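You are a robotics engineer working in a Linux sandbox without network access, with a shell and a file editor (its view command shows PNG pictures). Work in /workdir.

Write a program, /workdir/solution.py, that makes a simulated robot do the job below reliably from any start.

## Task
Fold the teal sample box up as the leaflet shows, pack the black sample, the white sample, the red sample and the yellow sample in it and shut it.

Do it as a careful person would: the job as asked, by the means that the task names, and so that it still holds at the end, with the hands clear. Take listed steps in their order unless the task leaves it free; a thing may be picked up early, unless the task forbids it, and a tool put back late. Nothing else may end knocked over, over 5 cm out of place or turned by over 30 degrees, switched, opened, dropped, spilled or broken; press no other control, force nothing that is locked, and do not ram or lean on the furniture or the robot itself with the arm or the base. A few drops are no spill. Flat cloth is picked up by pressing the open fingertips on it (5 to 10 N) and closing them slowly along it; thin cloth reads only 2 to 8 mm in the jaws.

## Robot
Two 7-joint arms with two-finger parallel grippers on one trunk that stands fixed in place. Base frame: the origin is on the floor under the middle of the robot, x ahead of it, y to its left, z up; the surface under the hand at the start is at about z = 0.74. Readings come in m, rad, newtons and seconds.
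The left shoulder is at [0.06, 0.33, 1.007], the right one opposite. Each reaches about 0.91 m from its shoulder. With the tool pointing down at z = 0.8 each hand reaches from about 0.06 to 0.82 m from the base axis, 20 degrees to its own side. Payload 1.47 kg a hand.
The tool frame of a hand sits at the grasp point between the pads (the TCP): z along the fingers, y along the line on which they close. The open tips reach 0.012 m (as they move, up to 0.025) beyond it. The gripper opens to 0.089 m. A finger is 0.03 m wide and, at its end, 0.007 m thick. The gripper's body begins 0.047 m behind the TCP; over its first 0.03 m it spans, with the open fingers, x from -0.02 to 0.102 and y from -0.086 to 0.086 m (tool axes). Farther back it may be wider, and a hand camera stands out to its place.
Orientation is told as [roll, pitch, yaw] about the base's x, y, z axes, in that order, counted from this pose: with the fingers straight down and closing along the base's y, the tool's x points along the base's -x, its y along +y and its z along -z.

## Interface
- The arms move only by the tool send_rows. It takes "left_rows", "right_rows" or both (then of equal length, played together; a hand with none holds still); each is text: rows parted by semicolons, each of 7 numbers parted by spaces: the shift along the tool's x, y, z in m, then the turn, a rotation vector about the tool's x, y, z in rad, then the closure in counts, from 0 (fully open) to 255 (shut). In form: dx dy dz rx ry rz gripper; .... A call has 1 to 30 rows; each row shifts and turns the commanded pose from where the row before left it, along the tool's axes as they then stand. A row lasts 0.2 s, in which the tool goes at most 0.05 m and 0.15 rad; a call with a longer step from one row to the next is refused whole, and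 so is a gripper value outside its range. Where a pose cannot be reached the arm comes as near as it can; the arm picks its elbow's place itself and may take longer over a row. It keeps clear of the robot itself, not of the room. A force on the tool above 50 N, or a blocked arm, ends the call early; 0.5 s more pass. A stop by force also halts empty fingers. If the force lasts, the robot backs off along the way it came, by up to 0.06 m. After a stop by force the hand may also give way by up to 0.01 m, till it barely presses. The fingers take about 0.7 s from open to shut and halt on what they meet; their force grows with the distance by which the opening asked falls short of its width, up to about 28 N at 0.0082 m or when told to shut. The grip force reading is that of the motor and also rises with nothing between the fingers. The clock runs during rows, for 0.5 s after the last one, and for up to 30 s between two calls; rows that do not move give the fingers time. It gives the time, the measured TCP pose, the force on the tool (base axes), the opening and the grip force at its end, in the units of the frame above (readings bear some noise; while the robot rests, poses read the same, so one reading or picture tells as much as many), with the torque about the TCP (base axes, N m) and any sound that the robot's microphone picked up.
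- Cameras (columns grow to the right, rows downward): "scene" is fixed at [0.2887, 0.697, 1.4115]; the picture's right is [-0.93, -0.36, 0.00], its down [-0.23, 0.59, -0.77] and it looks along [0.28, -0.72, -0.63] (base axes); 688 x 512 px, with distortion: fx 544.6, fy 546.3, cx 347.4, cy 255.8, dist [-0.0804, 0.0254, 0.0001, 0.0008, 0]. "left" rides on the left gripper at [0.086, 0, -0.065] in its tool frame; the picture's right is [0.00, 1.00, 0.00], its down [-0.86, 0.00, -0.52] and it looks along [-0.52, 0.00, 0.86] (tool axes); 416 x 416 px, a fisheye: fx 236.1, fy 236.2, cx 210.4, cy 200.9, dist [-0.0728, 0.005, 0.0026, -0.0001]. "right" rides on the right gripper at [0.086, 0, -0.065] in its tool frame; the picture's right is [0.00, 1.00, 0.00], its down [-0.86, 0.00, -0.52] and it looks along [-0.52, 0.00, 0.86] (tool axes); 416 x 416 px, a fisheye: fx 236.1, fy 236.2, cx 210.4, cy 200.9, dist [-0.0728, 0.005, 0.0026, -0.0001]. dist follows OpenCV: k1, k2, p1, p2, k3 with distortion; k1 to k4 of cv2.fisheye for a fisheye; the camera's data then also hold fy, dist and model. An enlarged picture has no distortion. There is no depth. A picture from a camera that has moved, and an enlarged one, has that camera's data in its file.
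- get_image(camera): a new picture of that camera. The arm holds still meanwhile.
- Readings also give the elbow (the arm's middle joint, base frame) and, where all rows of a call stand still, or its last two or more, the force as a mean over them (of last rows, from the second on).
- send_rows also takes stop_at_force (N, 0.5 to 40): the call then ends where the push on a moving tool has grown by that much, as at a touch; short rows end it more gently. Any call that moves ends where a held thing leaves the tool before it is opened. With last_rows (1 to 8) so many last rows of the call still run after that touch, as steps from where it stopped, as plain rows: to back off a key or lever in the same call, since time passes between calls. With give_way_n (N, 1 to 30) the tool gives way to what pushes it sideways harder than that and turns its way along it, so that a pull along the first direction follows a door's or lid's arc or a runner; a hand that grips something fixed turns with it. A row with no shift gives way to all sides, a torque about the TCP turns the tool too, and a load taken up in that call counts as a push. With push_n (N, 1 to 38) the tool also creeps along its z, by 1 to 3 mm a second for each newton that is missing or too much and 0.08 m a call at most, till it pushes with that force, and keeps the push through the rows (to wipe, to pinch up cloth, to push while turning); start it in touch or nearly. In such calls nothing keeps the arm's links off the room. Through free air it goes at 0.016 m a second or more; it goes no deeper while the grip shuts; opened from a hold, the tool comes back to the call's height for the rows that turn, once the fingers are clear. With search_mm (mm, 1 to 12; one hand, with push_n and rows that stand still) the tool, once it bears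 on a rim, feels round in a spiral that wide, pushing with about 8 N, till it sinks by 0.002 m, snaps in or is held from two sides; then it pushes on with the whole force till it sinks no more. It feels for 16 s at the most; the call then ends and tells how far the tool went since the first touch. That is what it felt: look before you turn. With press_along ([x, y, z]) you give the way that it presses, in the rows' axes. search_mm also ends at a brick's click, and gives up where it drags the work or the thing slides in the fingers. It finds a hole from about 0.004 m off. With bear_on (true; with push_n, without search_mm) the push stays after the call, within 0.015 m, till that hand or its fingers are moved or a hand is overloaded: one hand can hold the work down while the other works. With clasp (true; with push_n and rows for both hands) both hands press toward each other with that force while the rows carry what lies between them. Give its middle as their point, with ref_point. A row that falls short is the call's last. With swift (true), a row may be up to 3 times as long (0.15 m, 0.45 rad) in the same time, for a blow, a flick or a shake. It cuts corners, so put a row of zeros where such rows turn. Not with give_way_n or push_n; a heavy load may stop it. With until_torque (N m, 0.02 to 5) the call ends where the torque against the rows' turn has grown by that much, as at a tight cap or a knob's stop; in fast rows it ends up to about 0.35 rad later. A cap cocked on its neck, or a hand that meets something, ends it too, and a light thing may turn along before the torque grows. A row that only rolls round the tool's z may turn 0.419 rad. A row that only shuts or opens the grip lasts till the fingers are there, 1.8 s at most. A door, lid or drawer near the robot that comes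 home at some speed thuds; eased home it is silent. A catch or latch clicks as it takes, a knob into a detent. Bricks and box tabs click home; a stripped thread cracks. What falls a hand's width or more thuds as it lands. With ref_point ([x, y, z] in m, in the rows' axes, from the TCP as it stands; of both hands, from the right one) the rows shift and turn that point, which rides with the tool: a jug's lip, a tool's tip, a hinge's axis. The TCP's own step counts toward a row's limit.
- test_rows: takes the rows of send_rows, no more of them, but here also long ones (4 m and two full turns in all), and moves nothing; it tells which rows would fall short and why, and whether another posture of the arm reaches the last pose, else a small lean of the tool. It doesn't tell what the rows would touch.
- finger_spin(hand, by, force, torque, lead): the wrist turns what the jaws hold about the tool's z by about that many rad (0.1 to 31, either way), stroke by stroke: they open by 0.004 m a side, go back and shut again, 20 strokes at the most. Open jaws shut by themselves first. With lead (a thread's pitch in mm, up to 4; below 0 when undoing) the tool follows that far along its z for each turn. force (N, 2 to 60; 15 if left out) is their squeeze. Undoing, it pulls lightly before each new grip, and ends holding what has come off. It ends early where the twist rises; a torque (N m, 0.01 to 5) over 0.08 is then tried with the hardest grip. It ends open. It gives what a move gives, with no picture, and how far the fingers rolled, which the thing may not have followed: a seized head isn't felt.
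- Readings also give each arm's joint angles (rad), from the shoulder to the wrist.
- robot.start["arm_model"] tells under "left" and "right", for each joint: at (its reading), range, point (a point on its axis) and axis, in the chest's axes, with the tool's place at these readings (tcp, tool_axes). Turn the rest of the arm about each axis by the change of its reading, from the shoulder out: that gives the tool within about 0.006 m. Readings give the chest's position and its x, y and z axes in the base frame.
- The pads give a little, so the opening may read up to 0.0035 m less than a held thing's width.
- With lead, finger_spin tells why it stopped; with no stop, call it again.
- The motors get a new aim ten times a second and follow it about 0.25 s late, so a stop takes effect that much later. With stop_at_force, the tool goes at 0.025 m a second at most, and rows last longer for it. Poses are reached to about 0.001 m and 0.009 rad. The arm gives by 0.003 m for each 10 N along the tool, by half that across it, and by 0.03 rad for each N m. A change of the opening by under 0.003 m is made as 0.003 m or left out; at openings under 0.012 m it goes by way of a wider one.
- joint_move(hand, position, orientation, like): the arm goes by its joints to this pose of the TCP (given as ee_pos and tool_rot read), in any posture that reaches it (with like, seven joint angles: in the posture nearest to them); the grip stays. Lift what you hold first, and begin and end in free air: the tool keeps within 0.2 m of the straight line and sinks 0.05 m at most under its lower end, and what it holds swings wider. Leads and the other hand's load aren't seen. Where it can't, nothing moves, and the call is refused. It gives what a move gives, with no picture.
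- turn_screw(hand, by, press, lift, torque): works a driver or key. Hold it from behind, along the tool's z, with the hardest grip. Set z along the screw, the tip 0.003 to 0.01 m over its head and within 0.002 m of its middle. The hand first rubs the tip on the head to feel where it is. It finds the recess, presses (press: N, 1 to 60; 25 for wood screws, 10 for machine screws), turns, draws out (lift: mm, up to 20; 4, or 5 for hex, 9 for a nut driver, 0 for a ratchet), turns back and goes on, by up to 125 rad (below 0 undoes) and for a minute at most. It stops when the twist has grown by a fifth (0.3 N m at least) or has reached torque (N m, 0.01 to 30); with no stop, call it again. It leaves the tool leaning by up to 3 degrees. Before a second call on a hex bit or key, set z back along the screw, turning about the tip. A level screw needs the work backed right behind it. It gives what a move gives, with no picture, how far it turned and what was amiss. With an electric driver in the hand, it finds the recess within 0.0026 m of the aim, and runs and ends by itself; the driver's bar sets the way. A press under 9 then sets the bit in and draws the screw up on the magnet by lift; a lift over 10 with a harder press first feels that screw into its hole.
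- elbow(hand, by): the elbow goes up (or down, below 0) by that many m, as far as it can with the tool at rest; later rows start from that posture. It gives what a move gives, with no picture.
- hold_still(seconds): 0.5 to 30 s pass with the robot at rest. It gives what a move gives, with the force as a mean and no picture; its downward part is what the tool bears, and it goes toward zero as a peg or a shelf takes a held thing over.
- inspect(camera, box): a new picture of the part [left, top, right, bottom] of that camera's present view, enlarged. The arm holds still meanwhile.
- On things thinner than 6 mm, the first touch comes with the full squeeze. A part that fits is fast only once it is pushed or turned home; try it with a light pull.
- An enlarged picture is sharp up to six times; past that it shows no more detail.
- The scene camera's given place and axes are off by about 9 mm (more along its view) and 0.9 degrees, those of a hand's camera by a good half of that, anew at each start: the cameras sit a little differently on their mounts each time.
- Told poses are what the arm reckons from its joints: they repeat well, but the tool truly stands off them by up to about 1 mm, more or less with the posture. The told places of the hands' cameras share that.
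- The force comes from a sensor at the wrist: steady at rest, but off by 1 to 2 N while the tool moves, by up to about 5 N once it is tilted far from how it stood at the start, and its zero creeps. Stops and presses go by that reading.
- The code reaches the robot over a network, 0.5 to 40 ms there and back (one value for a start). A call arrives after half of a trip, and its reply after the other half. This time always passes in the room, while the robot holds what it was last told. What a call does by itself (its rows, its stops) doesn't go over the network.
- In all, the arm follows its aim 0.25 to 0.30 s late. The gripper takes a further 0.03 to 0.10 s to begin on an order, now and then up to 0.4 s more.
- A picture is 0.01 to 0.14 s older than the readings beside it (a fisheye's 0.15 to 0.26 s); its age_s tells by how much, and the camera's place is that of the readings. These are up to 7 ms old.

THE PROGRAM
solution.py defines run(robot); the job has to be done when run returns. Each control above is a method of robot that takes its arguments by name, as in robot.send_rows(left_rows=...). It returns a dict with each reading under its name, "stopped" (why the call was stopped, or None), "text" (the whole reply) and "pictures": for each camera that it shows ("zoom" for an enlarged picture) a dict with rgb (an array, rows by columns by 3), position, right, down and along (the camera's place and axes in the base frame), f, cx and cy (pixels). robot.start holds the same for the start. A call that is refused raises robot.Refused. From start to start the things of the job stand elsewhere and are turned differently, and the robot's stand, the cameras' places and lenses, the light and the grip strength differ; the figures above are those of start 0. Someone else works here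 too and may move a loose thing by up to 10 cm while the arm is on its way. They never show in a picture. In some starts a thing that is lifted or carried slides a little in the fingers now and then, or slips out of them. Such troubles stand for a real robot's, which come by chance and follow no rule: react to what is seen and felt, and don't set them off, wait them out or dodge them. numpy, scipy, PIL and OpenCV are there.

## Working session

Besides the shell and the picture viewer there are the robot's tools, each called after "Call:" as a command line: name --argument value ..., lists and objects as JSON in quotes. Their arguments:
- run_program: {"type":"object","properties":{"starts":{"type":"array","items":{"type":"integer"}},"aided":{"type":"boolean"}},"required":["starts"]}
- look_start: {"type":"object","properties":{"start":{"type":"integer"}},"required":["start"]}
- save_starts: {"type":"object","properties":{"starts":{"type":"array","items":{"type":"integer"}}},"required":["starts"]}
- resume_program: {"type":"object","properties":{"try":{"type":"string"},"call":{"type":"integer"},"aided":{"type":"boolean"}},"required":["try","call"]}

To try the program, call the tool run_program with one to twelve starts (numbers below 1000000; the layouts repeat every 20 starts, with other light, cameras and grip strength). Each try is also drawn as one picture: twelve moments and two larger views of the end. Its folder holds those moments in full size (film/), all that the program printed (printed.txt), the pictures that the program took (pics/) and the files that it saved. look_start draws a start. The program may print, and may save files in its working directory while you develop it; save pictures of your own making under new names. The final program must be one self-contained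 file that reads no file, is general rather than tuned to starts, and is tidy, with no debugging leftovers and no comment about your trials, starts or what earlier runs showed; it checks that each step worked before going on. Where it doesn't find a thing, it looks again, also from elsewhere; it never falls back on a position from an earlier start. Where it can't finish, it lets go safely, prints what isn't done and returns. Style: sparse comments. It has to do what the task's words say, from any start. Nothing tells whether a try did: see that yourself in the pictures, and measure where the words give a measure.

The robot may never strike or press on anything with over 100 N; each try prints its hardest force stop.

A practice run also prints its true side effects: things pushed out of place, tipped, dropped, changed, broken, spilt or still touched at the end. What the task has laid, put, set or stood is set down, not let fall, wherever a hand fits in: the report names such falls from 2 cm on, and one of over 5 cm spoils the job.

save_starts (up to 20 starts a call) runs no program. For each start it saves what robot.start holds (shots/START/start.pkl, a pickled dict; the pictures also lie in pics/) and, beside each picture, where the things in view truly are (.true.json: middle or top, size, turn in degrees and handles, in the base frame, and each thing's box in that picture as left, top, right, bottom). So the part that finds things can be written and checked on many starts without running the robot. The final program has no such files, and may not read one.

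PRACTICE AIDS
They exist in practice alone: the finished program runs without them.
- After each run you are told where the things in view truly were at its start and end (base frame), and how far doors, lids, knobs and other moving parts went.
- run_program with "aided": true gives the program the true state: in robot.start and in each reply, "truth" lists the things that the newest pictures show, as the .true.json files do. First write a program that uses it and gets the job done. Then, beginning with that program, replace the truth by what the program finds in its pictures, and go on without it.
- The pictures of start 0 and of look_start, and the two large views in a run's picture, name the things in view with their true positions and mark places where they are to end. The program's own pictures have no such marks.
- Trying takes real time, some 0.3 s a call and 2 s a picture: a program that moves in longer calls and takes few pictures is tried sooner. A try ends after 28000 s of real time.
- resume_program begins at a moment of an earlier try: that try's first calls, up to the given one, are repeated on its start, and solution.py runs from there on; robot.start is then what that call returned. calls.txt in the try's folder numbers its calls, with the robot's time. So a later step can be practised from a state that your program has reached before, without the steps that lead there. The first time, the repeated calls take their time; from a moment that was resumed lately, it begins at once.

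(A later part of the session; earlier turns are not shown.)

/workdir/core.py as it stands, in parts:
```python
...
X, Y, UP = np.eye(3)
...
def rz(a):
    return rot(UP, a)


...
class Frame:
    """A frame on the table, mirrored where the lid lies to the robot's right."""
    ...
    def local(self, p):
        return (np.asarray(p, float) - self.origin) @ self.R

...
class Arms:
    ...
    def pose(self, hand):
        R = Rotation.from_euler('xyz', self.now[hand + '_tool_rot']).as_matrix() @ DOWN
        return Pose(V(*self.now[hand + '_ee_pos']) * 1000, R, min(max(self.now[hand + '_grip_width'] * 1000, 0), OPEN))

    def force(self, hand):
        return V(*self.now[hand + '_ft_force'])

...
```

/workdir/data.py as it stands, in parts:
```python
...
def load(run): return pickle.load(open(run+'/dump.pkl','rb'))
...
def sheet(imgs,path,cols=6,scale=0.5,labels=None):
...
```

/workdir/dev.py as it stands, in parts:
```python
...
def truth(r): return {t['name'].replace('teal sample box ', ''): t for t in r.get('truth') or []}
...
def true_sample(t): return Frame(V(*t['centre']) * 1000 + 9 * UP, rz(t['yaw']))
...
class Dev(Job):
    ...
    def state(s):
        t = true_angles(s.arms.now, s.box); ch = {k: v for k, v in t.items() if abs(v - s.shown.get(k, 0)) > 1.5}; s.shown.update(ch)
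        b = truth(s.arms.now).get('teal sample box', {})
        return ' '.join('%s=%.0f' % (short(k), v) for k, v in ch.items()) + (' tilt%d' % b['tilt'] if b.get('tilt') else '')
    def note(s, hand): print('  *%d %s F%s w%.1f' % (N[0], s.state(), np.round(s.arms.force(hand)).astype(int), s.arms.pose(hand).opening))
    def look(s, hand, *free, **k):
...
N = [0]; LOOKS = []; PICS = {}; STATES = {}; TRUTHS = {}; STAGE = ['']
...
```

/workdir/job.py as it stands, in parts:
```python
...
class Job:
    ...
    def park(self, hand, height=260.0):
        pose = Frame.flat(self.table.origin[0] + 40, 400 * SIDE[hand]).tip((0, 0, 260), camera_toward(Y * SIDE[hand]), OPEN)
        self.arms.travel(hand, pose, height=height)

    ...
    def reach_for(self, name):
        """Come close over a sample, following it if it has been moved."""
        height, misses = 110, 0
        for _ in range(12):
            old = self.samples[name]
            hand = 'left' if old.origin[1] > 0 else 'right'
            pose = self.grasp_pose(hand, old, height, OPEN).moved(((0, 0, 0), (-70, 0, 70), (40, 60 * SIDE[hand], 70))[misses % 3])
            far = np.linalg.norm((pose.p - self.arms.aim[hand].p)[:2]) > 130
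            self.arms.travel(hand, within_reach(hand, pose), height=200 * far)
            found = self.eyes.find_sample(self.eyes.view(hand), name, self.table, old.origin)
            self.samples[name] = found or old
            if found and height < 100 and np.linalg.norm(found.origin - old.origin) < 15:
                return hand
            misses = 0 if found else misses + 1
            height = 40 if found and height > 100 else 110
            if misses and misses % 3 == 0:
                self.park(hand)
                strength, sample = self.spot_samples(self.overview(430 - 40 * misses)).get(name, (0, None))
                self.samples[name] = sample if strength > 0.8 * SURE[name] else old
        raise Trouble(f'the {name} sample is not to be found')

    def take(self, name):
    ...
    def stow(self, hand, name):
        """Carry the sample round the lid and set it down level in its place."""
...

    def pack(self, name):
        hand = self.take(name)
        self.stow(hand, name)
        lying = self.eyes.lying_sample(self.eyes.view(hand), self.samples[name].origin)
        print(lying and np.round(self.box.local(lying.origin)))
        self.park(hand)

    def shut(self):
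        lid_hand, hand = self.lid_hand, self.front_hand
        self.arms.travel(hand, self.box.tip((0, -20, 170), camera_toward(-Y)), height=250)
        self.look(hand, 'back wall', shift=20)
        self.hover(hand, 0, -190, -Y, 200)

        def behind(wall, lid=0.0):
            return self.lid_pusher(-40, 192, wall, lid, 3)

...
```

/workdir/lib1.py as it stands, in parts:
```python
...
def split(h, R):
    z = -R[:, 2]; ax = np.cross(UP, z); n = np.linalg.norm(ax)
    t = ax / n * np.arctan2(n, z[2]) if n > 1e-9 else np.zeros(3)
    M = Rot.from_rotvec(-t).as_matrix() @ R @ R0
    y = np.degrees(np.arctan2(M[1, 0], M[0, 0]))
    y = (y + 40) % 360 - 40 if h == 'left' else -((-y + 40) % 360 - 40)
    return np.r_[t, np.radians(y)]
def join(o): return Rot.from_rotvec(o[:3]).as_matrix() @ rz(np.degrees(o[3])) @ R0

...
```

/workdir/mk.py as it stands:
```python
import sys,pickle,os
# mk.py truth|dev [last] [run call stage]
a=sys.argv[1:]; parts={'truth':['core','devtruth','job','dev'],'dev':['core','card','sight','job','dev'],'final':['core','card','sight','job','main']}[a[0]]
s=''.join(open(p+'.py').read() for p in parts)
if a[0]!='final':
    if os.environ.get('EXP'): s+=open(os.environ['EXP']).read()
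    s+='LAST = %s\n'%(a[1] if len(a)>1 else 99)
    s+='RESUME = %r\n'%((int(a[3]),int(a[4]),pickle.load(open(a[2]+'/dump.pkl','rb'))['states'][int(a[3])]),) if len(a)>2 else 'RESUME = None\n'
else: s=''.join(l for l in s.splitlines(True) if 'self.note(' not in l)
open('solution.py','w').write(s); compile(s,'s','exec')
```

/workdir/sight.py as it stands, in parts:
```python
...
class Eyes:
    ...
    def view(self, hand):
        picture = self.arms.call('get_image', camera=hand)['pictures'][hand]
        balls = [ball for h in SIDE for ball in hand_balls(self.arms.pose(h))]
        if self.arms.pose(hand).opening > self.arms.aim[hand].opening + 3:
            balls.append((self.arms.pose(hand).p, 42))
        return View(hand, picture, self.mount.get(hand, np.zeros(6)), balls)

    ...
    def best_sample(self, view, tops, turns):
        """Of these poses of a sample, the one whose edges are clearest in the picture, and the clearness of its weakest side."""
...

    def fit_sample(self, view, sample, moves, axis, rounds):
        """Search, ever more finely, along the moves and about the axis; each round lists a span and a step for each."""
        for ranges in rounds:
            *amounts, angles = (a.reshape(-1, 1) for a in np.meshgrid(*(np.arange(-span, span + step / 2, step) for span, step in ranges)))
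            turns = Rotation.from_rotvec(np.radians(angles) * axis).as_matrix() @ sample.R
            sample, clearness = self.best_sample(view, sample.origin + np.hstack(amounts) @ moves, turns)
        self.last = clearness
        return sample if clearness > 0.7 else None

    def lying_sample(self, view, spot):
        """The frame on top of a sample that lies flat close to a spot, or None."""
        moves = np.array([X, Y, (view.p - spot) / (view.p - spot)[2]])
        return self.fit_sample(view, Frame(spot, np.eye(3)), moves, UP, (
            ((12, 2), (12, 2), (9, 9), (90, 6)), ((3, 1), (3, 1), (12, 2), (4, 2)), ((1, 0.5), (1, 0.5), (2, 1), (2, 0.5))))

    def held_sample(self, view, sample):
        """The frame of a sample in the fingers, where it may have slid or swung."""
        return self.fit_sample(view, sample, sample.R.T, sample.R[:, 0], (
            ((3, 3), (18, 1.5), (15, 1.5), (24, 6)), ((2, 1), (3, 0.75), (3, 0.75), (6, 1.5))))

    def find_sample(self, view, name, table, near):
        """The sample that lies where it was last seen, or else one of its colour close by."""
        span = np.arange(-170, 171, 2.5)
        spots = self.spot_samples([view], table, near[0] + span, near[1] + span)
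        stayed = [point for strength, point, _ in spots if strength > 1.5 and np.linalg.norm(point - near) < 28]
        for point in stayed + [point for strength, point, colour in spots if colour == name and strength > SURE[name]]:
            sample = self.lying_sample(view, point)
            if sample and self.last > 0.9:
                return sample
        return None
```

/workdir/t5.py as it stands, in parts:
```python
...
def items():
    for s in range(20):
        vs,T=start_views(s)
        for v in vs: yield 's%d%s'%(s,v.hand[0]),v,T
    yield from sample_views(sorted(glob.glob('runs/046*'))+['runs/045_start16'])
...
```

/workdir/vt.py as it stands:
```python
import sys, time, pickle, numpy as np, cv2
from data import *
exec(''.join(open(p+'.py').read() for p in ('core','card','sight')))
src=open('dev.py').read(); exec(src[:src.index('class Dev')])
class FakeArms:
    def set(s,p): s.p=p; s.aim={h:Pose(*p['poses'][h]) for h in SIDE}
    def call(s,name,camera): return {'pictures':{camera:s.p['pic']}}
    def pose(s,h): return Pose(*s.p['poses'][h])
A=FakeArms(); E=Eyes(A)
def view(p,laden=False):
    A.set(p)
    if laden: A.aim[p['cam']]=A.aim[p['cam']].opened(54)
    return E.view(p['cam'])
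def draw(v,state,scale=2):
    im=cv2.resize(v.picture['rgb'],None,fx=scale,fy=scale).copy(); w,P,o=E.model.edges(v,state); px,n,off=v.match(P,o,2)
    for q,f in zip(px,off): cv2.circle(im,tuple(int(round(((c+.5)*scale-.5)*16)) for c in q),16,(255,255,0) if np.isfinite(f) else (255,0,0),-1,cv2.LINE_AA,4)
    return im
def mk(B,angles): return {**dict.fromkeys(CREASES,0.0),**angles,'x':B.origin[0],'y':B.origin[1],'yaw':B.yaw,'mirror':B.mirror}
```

```bash
cd /workdir && cat sv.py; cat > t8.py <<'EOF'
from sv import *
import glob
rng=np.random.default_rng(0)
for r in sorted(glob.glob('runs/04[5678]_*')):
    try: d=load(r)
    except Exception: continue
    P=d['pics']; st=d['states']
    if not st: continue
    m=pickle.loads(st[max(st)])['mount']
    if not m: continue
    E.mount=m; out=[]
    for n,p in P.items():
        if not p['stage'].startswith('packing'): continue
        k=p['stage'].split()[2]; T=truth(p)
        if k+' sample' not in T: continue
        tr=true_sample(T[k+' sample']); v=view(p)
        if not 765<tr.origin[2]<775 or np.linalg.norm((tr.origin-v.p)[:2])>200: continue
        f=E.lying_sample(v,tr.origin+np.r_[rng.uniform(-8,8,2),0]); c=E.last
        fs=[]
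        for _ in range(4):
            a=rng.uniform(0,360); q=tr.origin+rz(a)@X*rng.uniform(30,100)
            if any(np.linalg.norm(true_sample(t).origin-q)<25 for kk,t in T.items() if kk.endswith(' sample')): continue
            E.lying_sample(v,q); fs.append(E.last)
        out.append('%d%s h%d %.2f e%s f%.2f'%(n,k[0],v.p[2]-770,c,f and int(np.linalg.norm(f.origin-tr.origin)),max(fs)))
    print(r,' | '.join(out),flush=True)
EOF
time python3 t8.py
```

```text
from vt import *
from t3 import start_views
import glob
NAMES=('black','white','red','yellow')
def sample_views(runs):
    for r in runs:
        d=load(r); P=d['pics']; st=d['states']; m=pickle.loads(st[max(st)])['mount'] if st else {}
        E.mount=m or {}
        T={}
        for n in sorted(P): 
            for k,t in truth(P[n]).items(): T.setdefault(k,t)
        for n in sorted(P):
            p=P[n]; T.update(truth(p))
            if p['cam']!='scene' and (n<12 or p['stage'].startswith('pack')): yield r[-7:]+':%d'%n,view(p),dict(T)
runs/046_start32 127b h183 1.96 e2 f1.18 | 129b h112 1.89 e2 f0.54 | 146w h181 2.01 e2 f0.36 | 148w h112 1.45 e2 f0.39 | 165r h192 1.28 e4 f0.43 | 167r h123 1.46 e1 f0.70 | 184y h192 1.48 e4 f0.61 | 186y h252 1.47 e5 f0.40 | 188y h252 1.52 e4 f0.35 | 193y h381 1.21 e10 f0.32 | 199y h192 1.23 e2 f0.50 | 201y h251 1.49 e5 f0.52 | 203y h251 1.57 e4 f0.34 | 208y h382 1.25 e5 f0.34 | 214y h192 1.31 e3 f0.40 | 216y h252 1.41 e4 f0.33
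runs/047_start21 152b h183 1.48 e3 f0.52 | 154b h112 1.60 e1 f0.41 | 172w h184 1.73 e2 f0.48 | 174w h112 1.67 e2 f0.44 | 192r h193 1.15 e3 f0.49 | 194r h119 1.21 e3 f0.39 | 211y h192 1.39 e6 f0.62 | 213y h120 1.42 e2 f0.27
runs/047_start23 118b h181 0.89 e1 f0.67 | 120b h250 1.39 e3 f0.48 | 122b h109 1.63 e3 f0.95 | 140w h181 1.84 e1 f0.40 | 142w h112 1.68 e2 f0.47 | 160r h183 0.96 e2 f0.40 | 162r h114 1.29 e1 f0.46 | 179y h183 1.34 e3 f0.47 | 181y h112 1.32 e1 f0.52
runs/047_start28 124b h182 1.22 e1 f0.82 | 126b h112 1.60 e2 f0.46
runs/047_start35 216b h176 0.73 e2 f0.67 | 218b h245 1.50 e3 f0.36 | 220b h102 1.70 e1 f0.72 | 238w h175 1.53 e1 f0.36 | 240w h106 1.45 e2 f1.03 | 258r h184 1.45 e3 f0.82 | 260r h113 1.71 e0 f0.40 | 277y h185 1.38 e2 f0.32 | 279y h115 1.64 e1 f0.34
runs/047_start58 233b h170 0.97 e20 f0.61 | 235b h123 0.67 eNone f0.42 | 237b h263 1.25 e3 f0.34 | 239b h114 1.26 e3 f0.47 | 257w h171 1.70 e4 f0.45 | 259w h99 1.41 e1 f0.43 | 277r h174 1.33 e5 f0.53 | 279r h102 1.24 e0 f0.63 | 297y h172 1.44 e6 f0.52 | 299y h96 1.50 e1 f0.39
real	0m52.779s
user	0m46.344s
sys	0m8.856s
```

```bash
cd /workdir && cat > t9.py <<'EOF'
from sv import *
ims=[];lab=[]
for r,ns in (('047_start58',(233,235,237,239)),('047_start35',(216,218)),('047_start23',(118,120))):
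    P=load('runs/'+r)['pics']
    for n in ns: ims.append(P[n]['pic']['rgb']); lab.append(r[-2:]+':%d'%n)
sheet(ims,'v/a.png',4,0.9,lab)
EOF
python3 t9.py
```

```text
(no output)
```

View /workdir/v/a.png

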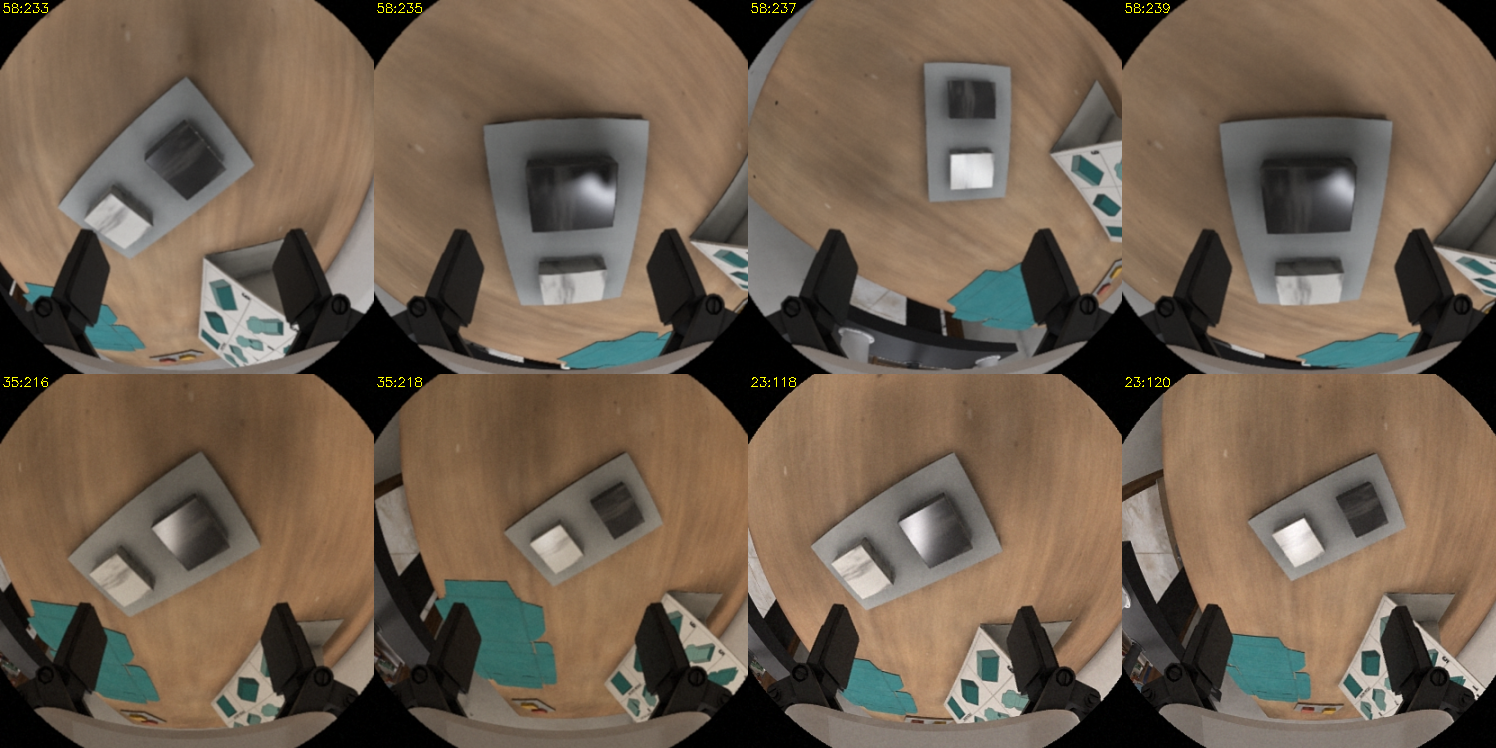

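```bash
cd /workdir && python3 - <<'EOF'
s=open('sight.py').read()
a=s.index("    def fit_sample(self"); b=s.index("    def find_sample(self")
s=s[:a]+'''    def lying_sample(self, view, spot):
        """The frame on top of a sample that lies flat close to a spot, or None."""
        sample, moves = Frame(spot, np.eye(3)), np.array([X, Y, (view.p - spot) / (view.p - spot)[2]])
        for spans in (((12, 2), (12, 2), (9, 9), (90, 6)), ((3, 1), (3, 1), (12, 2), (4, 2)), ((1, 0.5), (1, 0.5), (2, 1), (2, 0.5))):
            *amounts, angles = (a.reshape(-1, 1) for a in np.meshgrid(*(np.arange(-span, span + step / 2, step) for span, step in spans)))
            turns = Rotation.from_rotvec(np.radians(angles) * UP).as_matrix() @ sample.R
            sample, clearness = self.best_sample(view, sample.origin + np.hstack(amounts) @ moves, turns)
        self.last = clearness
        return sample if clearness > 0.9 else None

'''+s[b:]
s=s.replace("            if sample and self.last > 0.9:\n","            if sample:\n")
open('sight.py','w').write(s)
s=open('job.py').read()
s=s.replace("        height, misses = 110, 0\n        for _ in range(12):","        height, misses = 110, 0\n        for attempt in range(12):")
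s=s.replace("            if found and height < 100 and np.linalg.norm(found.origin - old.origin) < 15:\n","            if found and np.linalg.norm(found.origin - old.origin) < (15 if height < 100 else 5 * (attempt > 3)):\n")
a=s.index("    def pack(self"); b=s.index("    def shut(self")
s=s[:a]+'''    def pack(self, name):
        hand = self.take(name)
        self.stow(hand, name)
        lying = self.eyes.lying_sample(self.eyes.view(hand), self.samples[name].origin)
        self.note(hand, lying and np.round(self.box.local(lying.origin)))
        self.park(hand)

'''+s[b:]
open('job.py','w').write(s)
s=open('dev.py').read()
s=s.replace("def note(s, hand): print('  *%d %s F%s w%.1f' % (N[0], s.state(), np.round(s.arms.force(hand)).astype(int), s.arms.pose(hand).opening))","def note(s, hand, *more): print('  *%d %s F%s w%.1f' % (N[0], s.state(), np.round(s.arms.force(hand)).astype(int), s.arms.pose(hand).opening), *more)")
open('dev.py','w').write(s)
EOF
python3 mk.py dev
```

```text
(no output)
```

Call:
run_program --starts '[30]' --aided true

```text
start 30: the program ran to its end; ended at 1044 s after 502 calls; force stops 0; side effects: none; picture: runs/049_start30/film.png
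truly, at the start (base frame, m): teal sample box middle [0.507, -0.115, 0.741], turned 33.0 degrees; black sample middle [0.544, 0.305, 0.761], turned -82.0 degrees; teal sample box inside top [0.506, -0.113, 0.743], turned 33.0 degrees; white sample middle [0.639, 0.319, 0.761], turned -82.0 degrees; red sample middle [0.646, -0.419, 0.761], turned -81.0 degrees; yellow sample middle [0.741, -0.405, 0.761], turned -81.0 degrees; teal sample box inner wall middle [0.591, -0.245, 0.741], turned to -0.0 degrees (shut 90.0, open 0.0); teal sample box wall top middle [0.576, -0.222, 0.741], turned to -0.0 degrees (shut 90.0, open 0.0); teal sample box front wall middle [0.562, -0.199, 0.741], turned to -0.0 degrees (shut 90.0, open 0.0); teal sample box left front ear middle [0.469, -0.26, 0.741], turned to -0.0 degrees (shut 90.0, open 0.0); teal sample box right lid wing middle [0.483, 0.107, 0.741], turned to 0.0 degrees (shut 90.0, open 0.0); teal sample box right front ear middle [0.655, -0.141, 0.741], turned to -0.0 degrees (shut 90.0, open 0.0); teal sample box lid middle [0.401, 0.051, 0.741], turned to -0.0 degrees (shut 90.0, open 0.0); teal sample box lid flap middle [0.351, 0.127, 0.741], turned to 0.0 degrees (shut 90.0, open 0.0); parts board middle [0.693, -0.412, 0.746], turned -81.0 degrees; teal sample box right back ear middle [0.546, 0.03, 0.741], turned to 0.0 degrees (shut 90.0, open 0.0)
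truly, at the end (base frame, m): teal sample box middle [0.466, -0.069, 0.741], turned -1.0 degrees; black sample middle [0.509, -0.036, 0.752], turned 179.0 degrees; teal sample box inside top [0.466, -0.067, 0.743], turned -1.0 degrees; white sample middle [0.43, -0.033, 0.752], turned 179.0 degrees; parts board middle [0.592, 0.311, 0.746], turned -82.0 degrees; teal sample box wall top middle [0.465, -0.142, 0.79], turned to 87.9 degrees (shut 90.0, open 0.0); teal sample box front wall middle [0.465, -0.146, 0.766], turned to 89.4 degrees (shut 90.0, open 0.0); teal sample box lid flap middle [0.465, -0.134, 0.771], turned to 88.3 degrees (shut 90.0, open 0.0); teal sample box inner wall middle [0.465, -0.139, 0.766], turned to 91.2 degrees (shut 90.0, open 0.0); parts board middle [0.693, -0.412, 0.746], turned -81.0 degrees; teal sample box lid middle [0.466, -0.062, 0.79], turned to 91.4 degrees (shut 90.0, open 0.0); teal sample box left lid wing middle [0.386, -0.064, 0.772], turned to 94.9 degrees (shut 90.0, open 0.0); teal sample box left side middle [0.379, -0.068, 0.766], turned to 89.1 degrees (shut 90.0, open 0.0); teal sample box right lid wing middle [0.546, -0.067, 0.772], turned to 95.5 degrees (shut 90.0, open 0.0); teal sample box right side middle [0.553, -0.07, 0.766], turned to 89.5 degrees (shut 90.0, open 0.0)
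truly, parts that move: teal sample box inner wall turns from 90 (shut) to 0 (open) degrees: -0 at the start, -0 to 109 on the way, 91.2 at the end; teal sample box wall top turns from 90 (shut) to 0 (open) degrees: -0 at the start, -0 to 97.9 on the way, 87.9 at the end; teal sample box front wall turns from 90 (shut) to 0 (open) degrees: -0 at the start, -0 to 90.6 on the way, 89.4 at the end; teal sample box left front ear turns from 90 (shut) to 0 (open) degrees: -0 at the start, -42.3 to 158.7 on the way, 89.6 at the end; teal sample box right lid wing turns from 90 (shut) to 0 (open) degrees: 0 at the start, 0 to 161.7 on the way, 95.5 at the end; teal sample box right front ear turns from 90 (shut) to 0 (open) degrees: -0 at the start, -62.6 to 157.2 on the way, 89.6 at the end; teal sample box lid turns from 90 (shut) to 0 (open) degrees: -0 at the start, -0.1 to 91.4 on the way, 91.4 at the end; teal sample box lid flap turns from 90 (shut) to 0 (open) degrees: 0 at the start, 0 to 106.8 on the way, 88.3 at the end
-1.4 0.1) s1.00  |  tilt4
  *270 F=102 tilt4 F[ 0  4 -1] w0.0
  273 in11 y-137 -4.0 e(-1.1 -1.4 -0.0) s0.98 F:50(-0) | F=50 tilt4
[8] the wings @273
  298 in9 y-136 -4.1 e(-3.6 -0.1 -0.5) s0.95 FW:0(+0) |  tilt5
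  *302  tilt8 F[-12  -6  31] w88.0
  *305 FW=68 tilt9 F[ 4  3 -2] w0.0
  309 in17 y-135 -0.9 e(-3.1 0.4 -0.5) s0.94 FW:32(-0) | FW=33 tilt4
  323 in16 y-136 -0.8 e(-4.2 0.3 -0.8) s1.00 FW:30(-2) |  tilt5
  *329 FW=160 tilt5 F[0 1 2] w0.0
  332 in17 y-136 -0.4 e(-3.8 -0.3 -0.4) s0.98 FW:95(-1) | FW=96 tilt5
  335 in21 y-139 0.1 e(0.6 -3.8 0.1) s0.98 NW:-0(-0) |  tilt5
  *342 NW=159 tilt5 F[-1 -1  2] w0.0
  345 in22 y-138 -1.2 e(1.5 -3.3 -0.1) s0.98 NW:94(-1) | NW=95 tilt5
[9] raising the lid @345
  357 in19 y-138 -1.0 e(-3.9 -3.4 -0.6) s0.97 BW:5(+2) | 
  *364 BW=90 L=21 NBE=90 F[0 1 0] w0.0
  367 in22 y-136 -1.1 e(-1.2 -1.7 -0.7) s0.92 BW:45(+0) | BW=45 L=9 NBE=88
  376 in56 y-113 -1.5 e(-0.9 -1.8 -0.4) s0.95  | BW=41
  386 in90 y-89 -1.0 e(-0.7 -2.6 -0.3) s0.92  | 
  395 in118 y-70 -1.3 e(0.3 -2.3 -0.6) s0.91  | 
  399 in119 y-66 -1.0 e(1.3 1.3 -0.3) s0.96 BW:40(+1) | 
[10] packing the black sample @400
  404 (4 calls) moved 16 e [ 2.3 -3.4  0. ] 0 1.2
  *407  F[0 1 0] w59.8
  412 in117 y-69 -1.1 e(-1.0 -2.0 -0.4) s0.96  | 
  *415  F[0 0 0] w59.8
   held 407:[-1  0 16]/0
  *419  F[0 0 0] w66.3 [34. 33. 18.]
[11] packing the white sample @420
  424 (4 calls) moved 14 e [ 0.7 -3.4 -1. ] 0 1.6
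  *427  F[0 1 0] w59.8
  432 in116 y-70 -1.2 e(-2.7 -2.5 -0.4) s0.98  | 
  *435  F[ 0  0 -2] w59.8
   held 427:[ 1  1 13]/0 436:[ 0  1 14]/0
  *439  F[0 1 0] w66.3 [-39.  32.  22.]
[12] packing the red sample @440
  444 (4 calls) moved 6 e [-0.5 -1.  -2. ] 0 1.2
  *447  F[0 0 0] w59.8
  451 in117 y-67 -1.4 e(-1.1 0.2 -0.6) s1.00  | 
  *454  F[ 0  1 -1] w59.8
   held 447:[ 1 -1 14]/0 455:[ 1 -1 14]/0
  *458  F[0 1 0] w66.3 [ 38. -24.  20.]
[13] packing the yellow sample @459
  463 (4 calls) moved 8 e [-0.7 -0.2 -3. ] -1 1.3
  *466  F[-1  1  0] w60.5
  470 in120 y-69 -0.9 e(0.1 -0.5 -0.5) s0.98  | 
  *473  F[ 1  1 -2] w59.8
   held 466:[ 2 -1 13]/0 468:[ 2  1 13]/0 474:[ 1  2 15]/0
  *477 BW=40 F[ 0  1 -1] w66.3 [-40. -21.  24.]
[14] shutting the lid @478
  480 in118 y-69 -1.3 e(0.8 -0.2 -0.5) s0.96 BW:38(+99) | 
  *485 L=50 NBE=90 F[0 1 0] w0.0
  *489 BW=90 L=53 F=69 F[-1 -1  0] w0.0
  *490 L=71 F=107 F[-2 -3  0] w0.0
  *491 L=77 F=103 F[-1 -2  0] w0.0
  *496 L=89 F=91 F[0 1 0] w0.0
  501 in119 y-68 -1.1 e(1.4 1.1 -0.4) s0.97 L:90(-1) | BW=88 L=91 F=88
DONE 502
```

View /workdir/runs/049_start30/film.png

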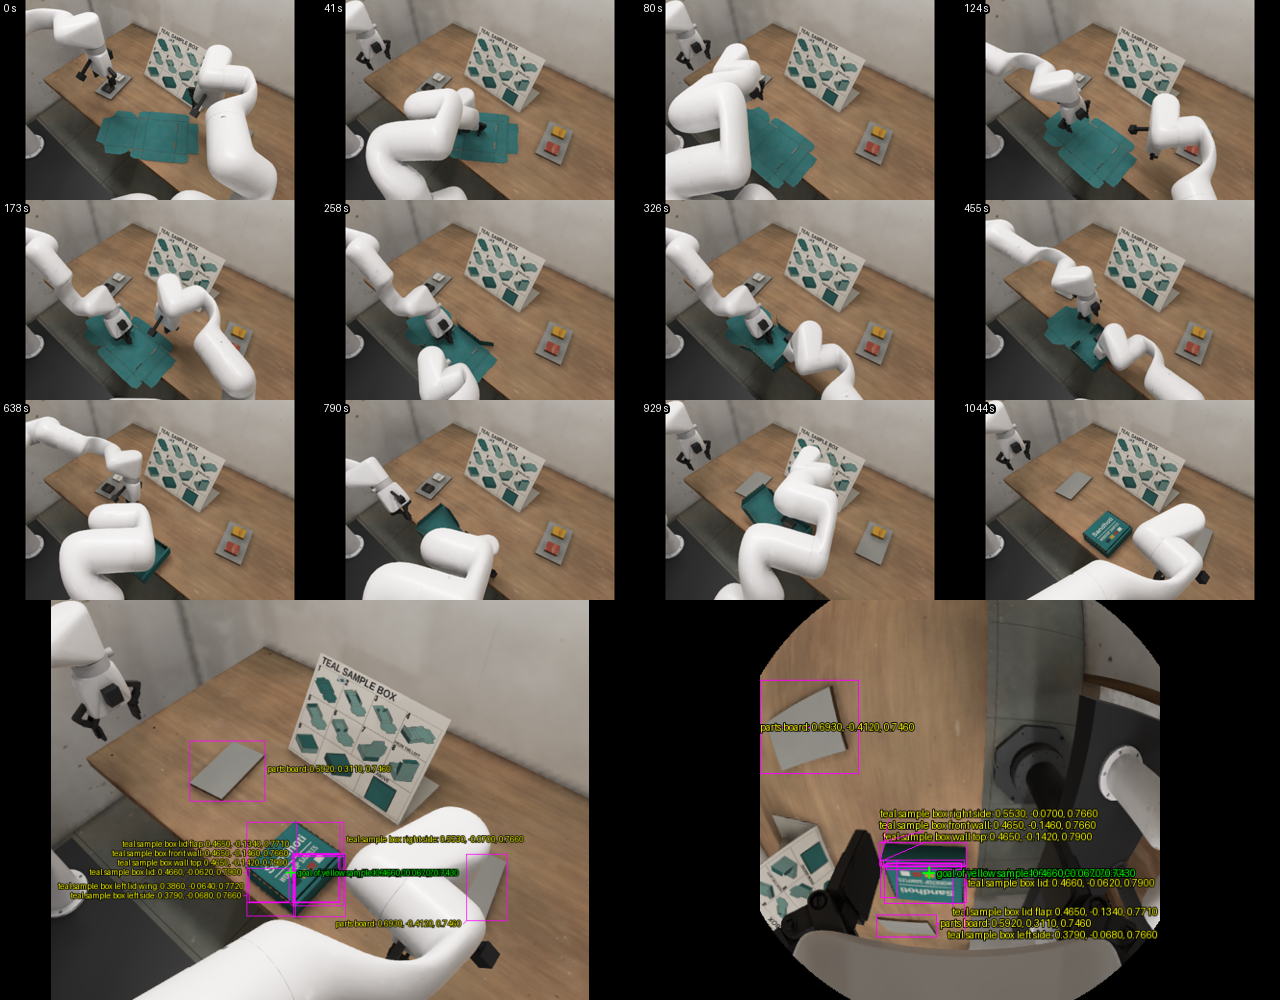

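```bash
cd /workdir && sed -n 1,95p runs/049_start30/printed.txt | cut -c1-170
```

```text
[0] setting the blank at the table edge @0
  edge 349.7 0.00 {'b': 12, 'w': 10, 'r': 7, 'y': 8}
  13 in159 y-111 32.4 e(3.7 2.5 -0.4) s0.99  | 
  25 in99 y-72 5.0 e(4.8 3.4 -0.1) s0.99  | 
  36 in32 y-68 -0.6 e(5.7 3.8 -0.6) s0.98  | 
  54 in28 y-70 -0.5 e(0.8 1.7 -0.5) s0.98  | 
  edge 348.9 0.00 station -70 {'l': [2.6, 7.7, -1.5, -0.4, -0.4, 0.6], 'r': [2.0, 2.0, 1.3, -0.5, -0.2, -0.2]}
[1] the sides @55
  69 in28 y-71 -0.6 e(0.5 2.1 -0.6) s0.92 FS:0(+0) | 
  *73  tilt5 F[-11   5  30] w88.0
  *76 FS=73 tilt7 F[ 4  1 -2] w0.0
  80 in28 y-72 -2.9 e(0.5 2.3 -0.4) s0.96 FS:34(-1) | FS=35
  94 in27 y-68 -2.6 e(0.2 2.1 -0.5) s0.99 FS:34(-1) | 
  *100 FS=156 FFE=-63 FBE=-63 F[6 0 5] w0.0
  103 in26 y-70 -4.3 e(0.0 2.4 -0.3) s0.92 FS:92(-1) FFE:-34(+0) FBE:-35(-0) | FS=93 FFE=-34 FBE=-34
  107 in28 y-71 -4.5 e(1.8 1.5 -0.5) s1.00 NS:1(+1) | 
  *114 NS=150 NFE=-42 NBE=-42 F[-5  0  7] w0.0
  117 in34 y-72 -2.6 e(1.9 0.1 -0.8) s0.87 NS:89(-0) NFE:-22(-0) NBE:-23(-1) | NS=89 NFE=-22 NBE=-22
[2] the front ears @117
  119 in33 y-71 -2.2 e(1.3 1.4 -0.4) s0.99 NFE:-22(+0) FFE:-34(+0) | 
  *124 NS=91 NFE=158 F[0 0 0] w19.7
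  127 in34 y-71 -2.2 e(2.1 1.9 -0.4) s0.97 NFE:86(-2) NS:86(+0) | NS=86 NFE=87
  *132 FS=90 FFE=157 F[ 0  0 -1] w20.4
  135 in33 y-71 -2.2 e(2.2 1.3 -0.4) s0.96 FFE:86(-2) FS:88(-1) | FFE=88
[3] the front wall @135
  *140 FW=64 WT=8 IW=6 F[-1 -1 -2] w0.0
  143 in32 y-70 -2.4 e(1.5 2.1 -0.3) s0.96 FW:30(+1) | FW=29 IW=1
  *147 FW=91 WT=93 IW=11 NS=90 NFE=94 FFE=91 F[-1  0  2] w0.0
  150 in32 y-71 -2.6 e(1.1 1.3 -0.4) s0.93 FW:38(-1) WT:47(+0) | FW=39 WT=47 IW=1 NFE=87 FFE=88
[4] rolling the inner wall in @150
  *154 FW=89 WT=98 IW=15 NFE=90 FFE=90 F[-1  0  2] w46.9
  *155 IW=50 F[-1 -1  3] w34.0
  *161 WT=73 IW=100 F[ 0 -1 10] w14.3
  *162 IW=109 F[-2 -5 12] w9.5
  167 in31 y-74 -2.6 e(0.6 -1.5 -0.4) s0.96  | WT=79 IW=100
  NOTE[171] heard: click, click
  180 in32 y-73 -3.0 e(0.9 0.1 -0.8) s0.93 FW:90(+1) | WT=88 IW=91
[5] the back ears @180
  193 in28 y-72 -2.9 e(0.3 -0.5 -0.7) s0.99 NBE:-22(-0) FBE:-35(-1) | 
  *198 NBE=156 F[0 1 0] w21.1
  201 in30 y-72 -3.1 e(1.2 -0.4 -0.2) s0.98 NBE:87(-1) NS:90(-0) | NBE=88
  *206 FBE=159 F[-1  0  0] w20.7
  209 in29 y-72 -3.4 e(0.1 -1.0 -0.4) s0.96 FBE:87(-2) FS:89(-1) | FBE=89
[6] the back wall @209
  222 in18 y-111 -3.8 e(-1.8 -2.1 -0.5) s0.98  | 
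  230 in11 y-137 -4.1 e(-2.1 -2.3 -0.1) s0.99  | 
  232 in10 y-138 -4.2 e(-2.9 -3.2 -0.2) s0.98 BW:0(+0) | 
  *238 BW=90 L=20 F=2 F[0 1 0] w0.0
  241 in12 y-137 -4.0 e(-0.5 -1.8 -0.3) s0.95 BW:40(-1) | BW=41 L=6
  254 in11 y-138 -4.2 e(-2.0 -2.2 -0.6) s0.97 BW:3(+1) | BW=2 L=2
[7] the flap @254
  267 in12 y-137 -3.9 e(-0.3 -1.4 0.1) s1.00  |  tilt4
  *270 F=102 tilt4 F[ 0  4 -1] w0.0
  273 in11 y-137 -4.0 e(-1.1 -1.4 -0.0) s0.98 F:50(-0) | F=50 tilt4
[8] the wings @273
  298 in9 y-136 -4.1 e(-3.6 -0.1 -0.5) s0.95 FW:0(+0) |  tilt5
  *302  tilt8 F[-12  -6  31] w88.0
  *305 FW=68 tilt9 F[ 4  3 -2] w0.0
  309 in17 y-135 -0.9 e(-3.1 0.4 -0.5) s0.94 FW:32(-0) | FW=33 tilt4
  323 in16 y-136 -0.8 e(-4.2 0.3 -0.8) s1.00 FW:30(-2) |  tilt5
  *329 FW=160 tilt5 F[0 1 2] w0.0
  332 in17 y-136 -0.4 e(-3.8 -0.3 -0.4) s0.98 FW:95(-1) | FW=96 tilt5
  335 in21 y-139 0.1 e(0.6 -3.8 0.1) s0.98 NW:-0(-0) |  tilt5
  *342 NW=159 tilt5 F[-1 -1  2] w0.0
  345 in22 y-138 -1.2 e(1.5 -3.3 -0.1) s0.98 NW:94(-1) | NW=95 tilt5
[9] raising the lid @345
  357 in19 y-138 -1.0 e(-3.9 -3.4 -0.6) s0.97 BW:5(+2) | 
  *364 BW=90 L=21 NBE=90 F[0 1 0] w0.0
  367 in22 y-136 -1.1 e(-1.2 -1.7 -0.7) s0.92 BW:45(+0) | BW=45 L=9 NBE=88
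  376 in56 y-113 -1.5 e(-0.9 -1.8 -0.4) s0.95  | BW=41
  386 in90 y-89 -1.0 e(-0.7 -2.6 -0.3) s0.92  | 
  395 in118 y-70 -1.3 e(0.3 -2.3 -0.6) s0.91  | 
  399 in119 y-66 -1.0 e(1.3 1.3 -0.3) s0.96 BW:40(+1) | 
[10] packing the black sample @400
  404 (4 calls) moved 16 e [ 2.3 -3.4  0. ] 0 1.2
  *407  F[0 1 0] w59.8
  412 in117 y-69 -1.1 e(-1.0 -2.0 -0.4) s0.96  | 
  *415  F[0 0 0] w59.8
   held 407:[-1  0 16]/0
  *419  F[0 0 0] w66.3 [34. 33. 18.]
[11] packing the white sample @420
  424 (4 calls) moved 14 e [ 0.7 -3.4 -1. ] 0 1.6
  *427  F[0 1 0] w59.8
  432 in116 y-70 -1.2 e(-2.7 -2.5 -0.4) s0.98  | 
  *435  F[ 0  0 -2] w59.8
   held 427:[ 1  1 13]/0 436:[ 0  1 14]/0
  *439  F[0 1 0] w66.3 [-39.  32.  22.]
[12] packing the red sample @440
  444 (4 calls) moved 6 e [-0.5 -1.  -2. ] 0 1.2
  *447  F[0 0 0] w59.8
  451 in117 y-67 -1.4 e(-1.1 0.2 -0.6) s1.00  | 
  *454  F[ 0  1 -1] w59.8
   held 447:[ 1 -1 14]/0 455:[ 1 -1 14]/0
  *458  F[0 1 0] w66.3 [ 38. -24.  20.]
[13] packing the yellow sample @459
```

```bash
cd /workdir && grep -h "heard" runs/0[2-4]*/printed.txt | sort | uniq -c | head -20; python3 -c "
import pickle;d=pickle.load(open('shots/0/start.pkl','rb'));print(list(d))"; grep -l "heard" runs/*/printed.txt; sed -n 165,175p runs/049_start30/calls.txt | cut -c1-150; ls runs/049_start30
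cp job.py v/job049.py
```

```text
      1   NOTE[171] heard: click, click
      1   NOTE[187] heard: click, click
      1   NOTE[189] heard: click, click
      1   NOTE[32] heard: thud
      1   NOTE[4] heard: click, click
['stopped', 'text', 'time', 'left_ee_pos', 'left_tool_rot', 'left_ft_force', 'left_torque', 'left_grip_width', 'left_grasp_force', 'left_joint angles', 'left_elbow', 'right_ee_pos', 'right_tool_rot', 'right_ft_force', 'right_torque', 'right_grip_width', 'right_grasp_force', 'right_joint angles', 'right_elbow', 'chest position', 'chest axes', 'pictures', 'arm_model']
runs/017_start7/printed.txt
runs/027_start7/printed.txt
runs/030_start7/printed.txt
runs/039_start16/printed.txt
runs/041_start16/printed.txt
runs/049_start30/printed.txt
165 378.2 s send_rows
166 379.6 s send_rows
167 379.6 s get_image
168 380.7 s send_rows
169 381.8 s send_rows
170 382.8 s hold_still
171 385.5 s send_rows
172 387.5 s send_rows
173 388.4 s send_rows
174 389.3 s send_rows
175 390.3 s send_rows
calls.txt
dump.pkl
film
film.png
pics
printed.txt
solution.py
```

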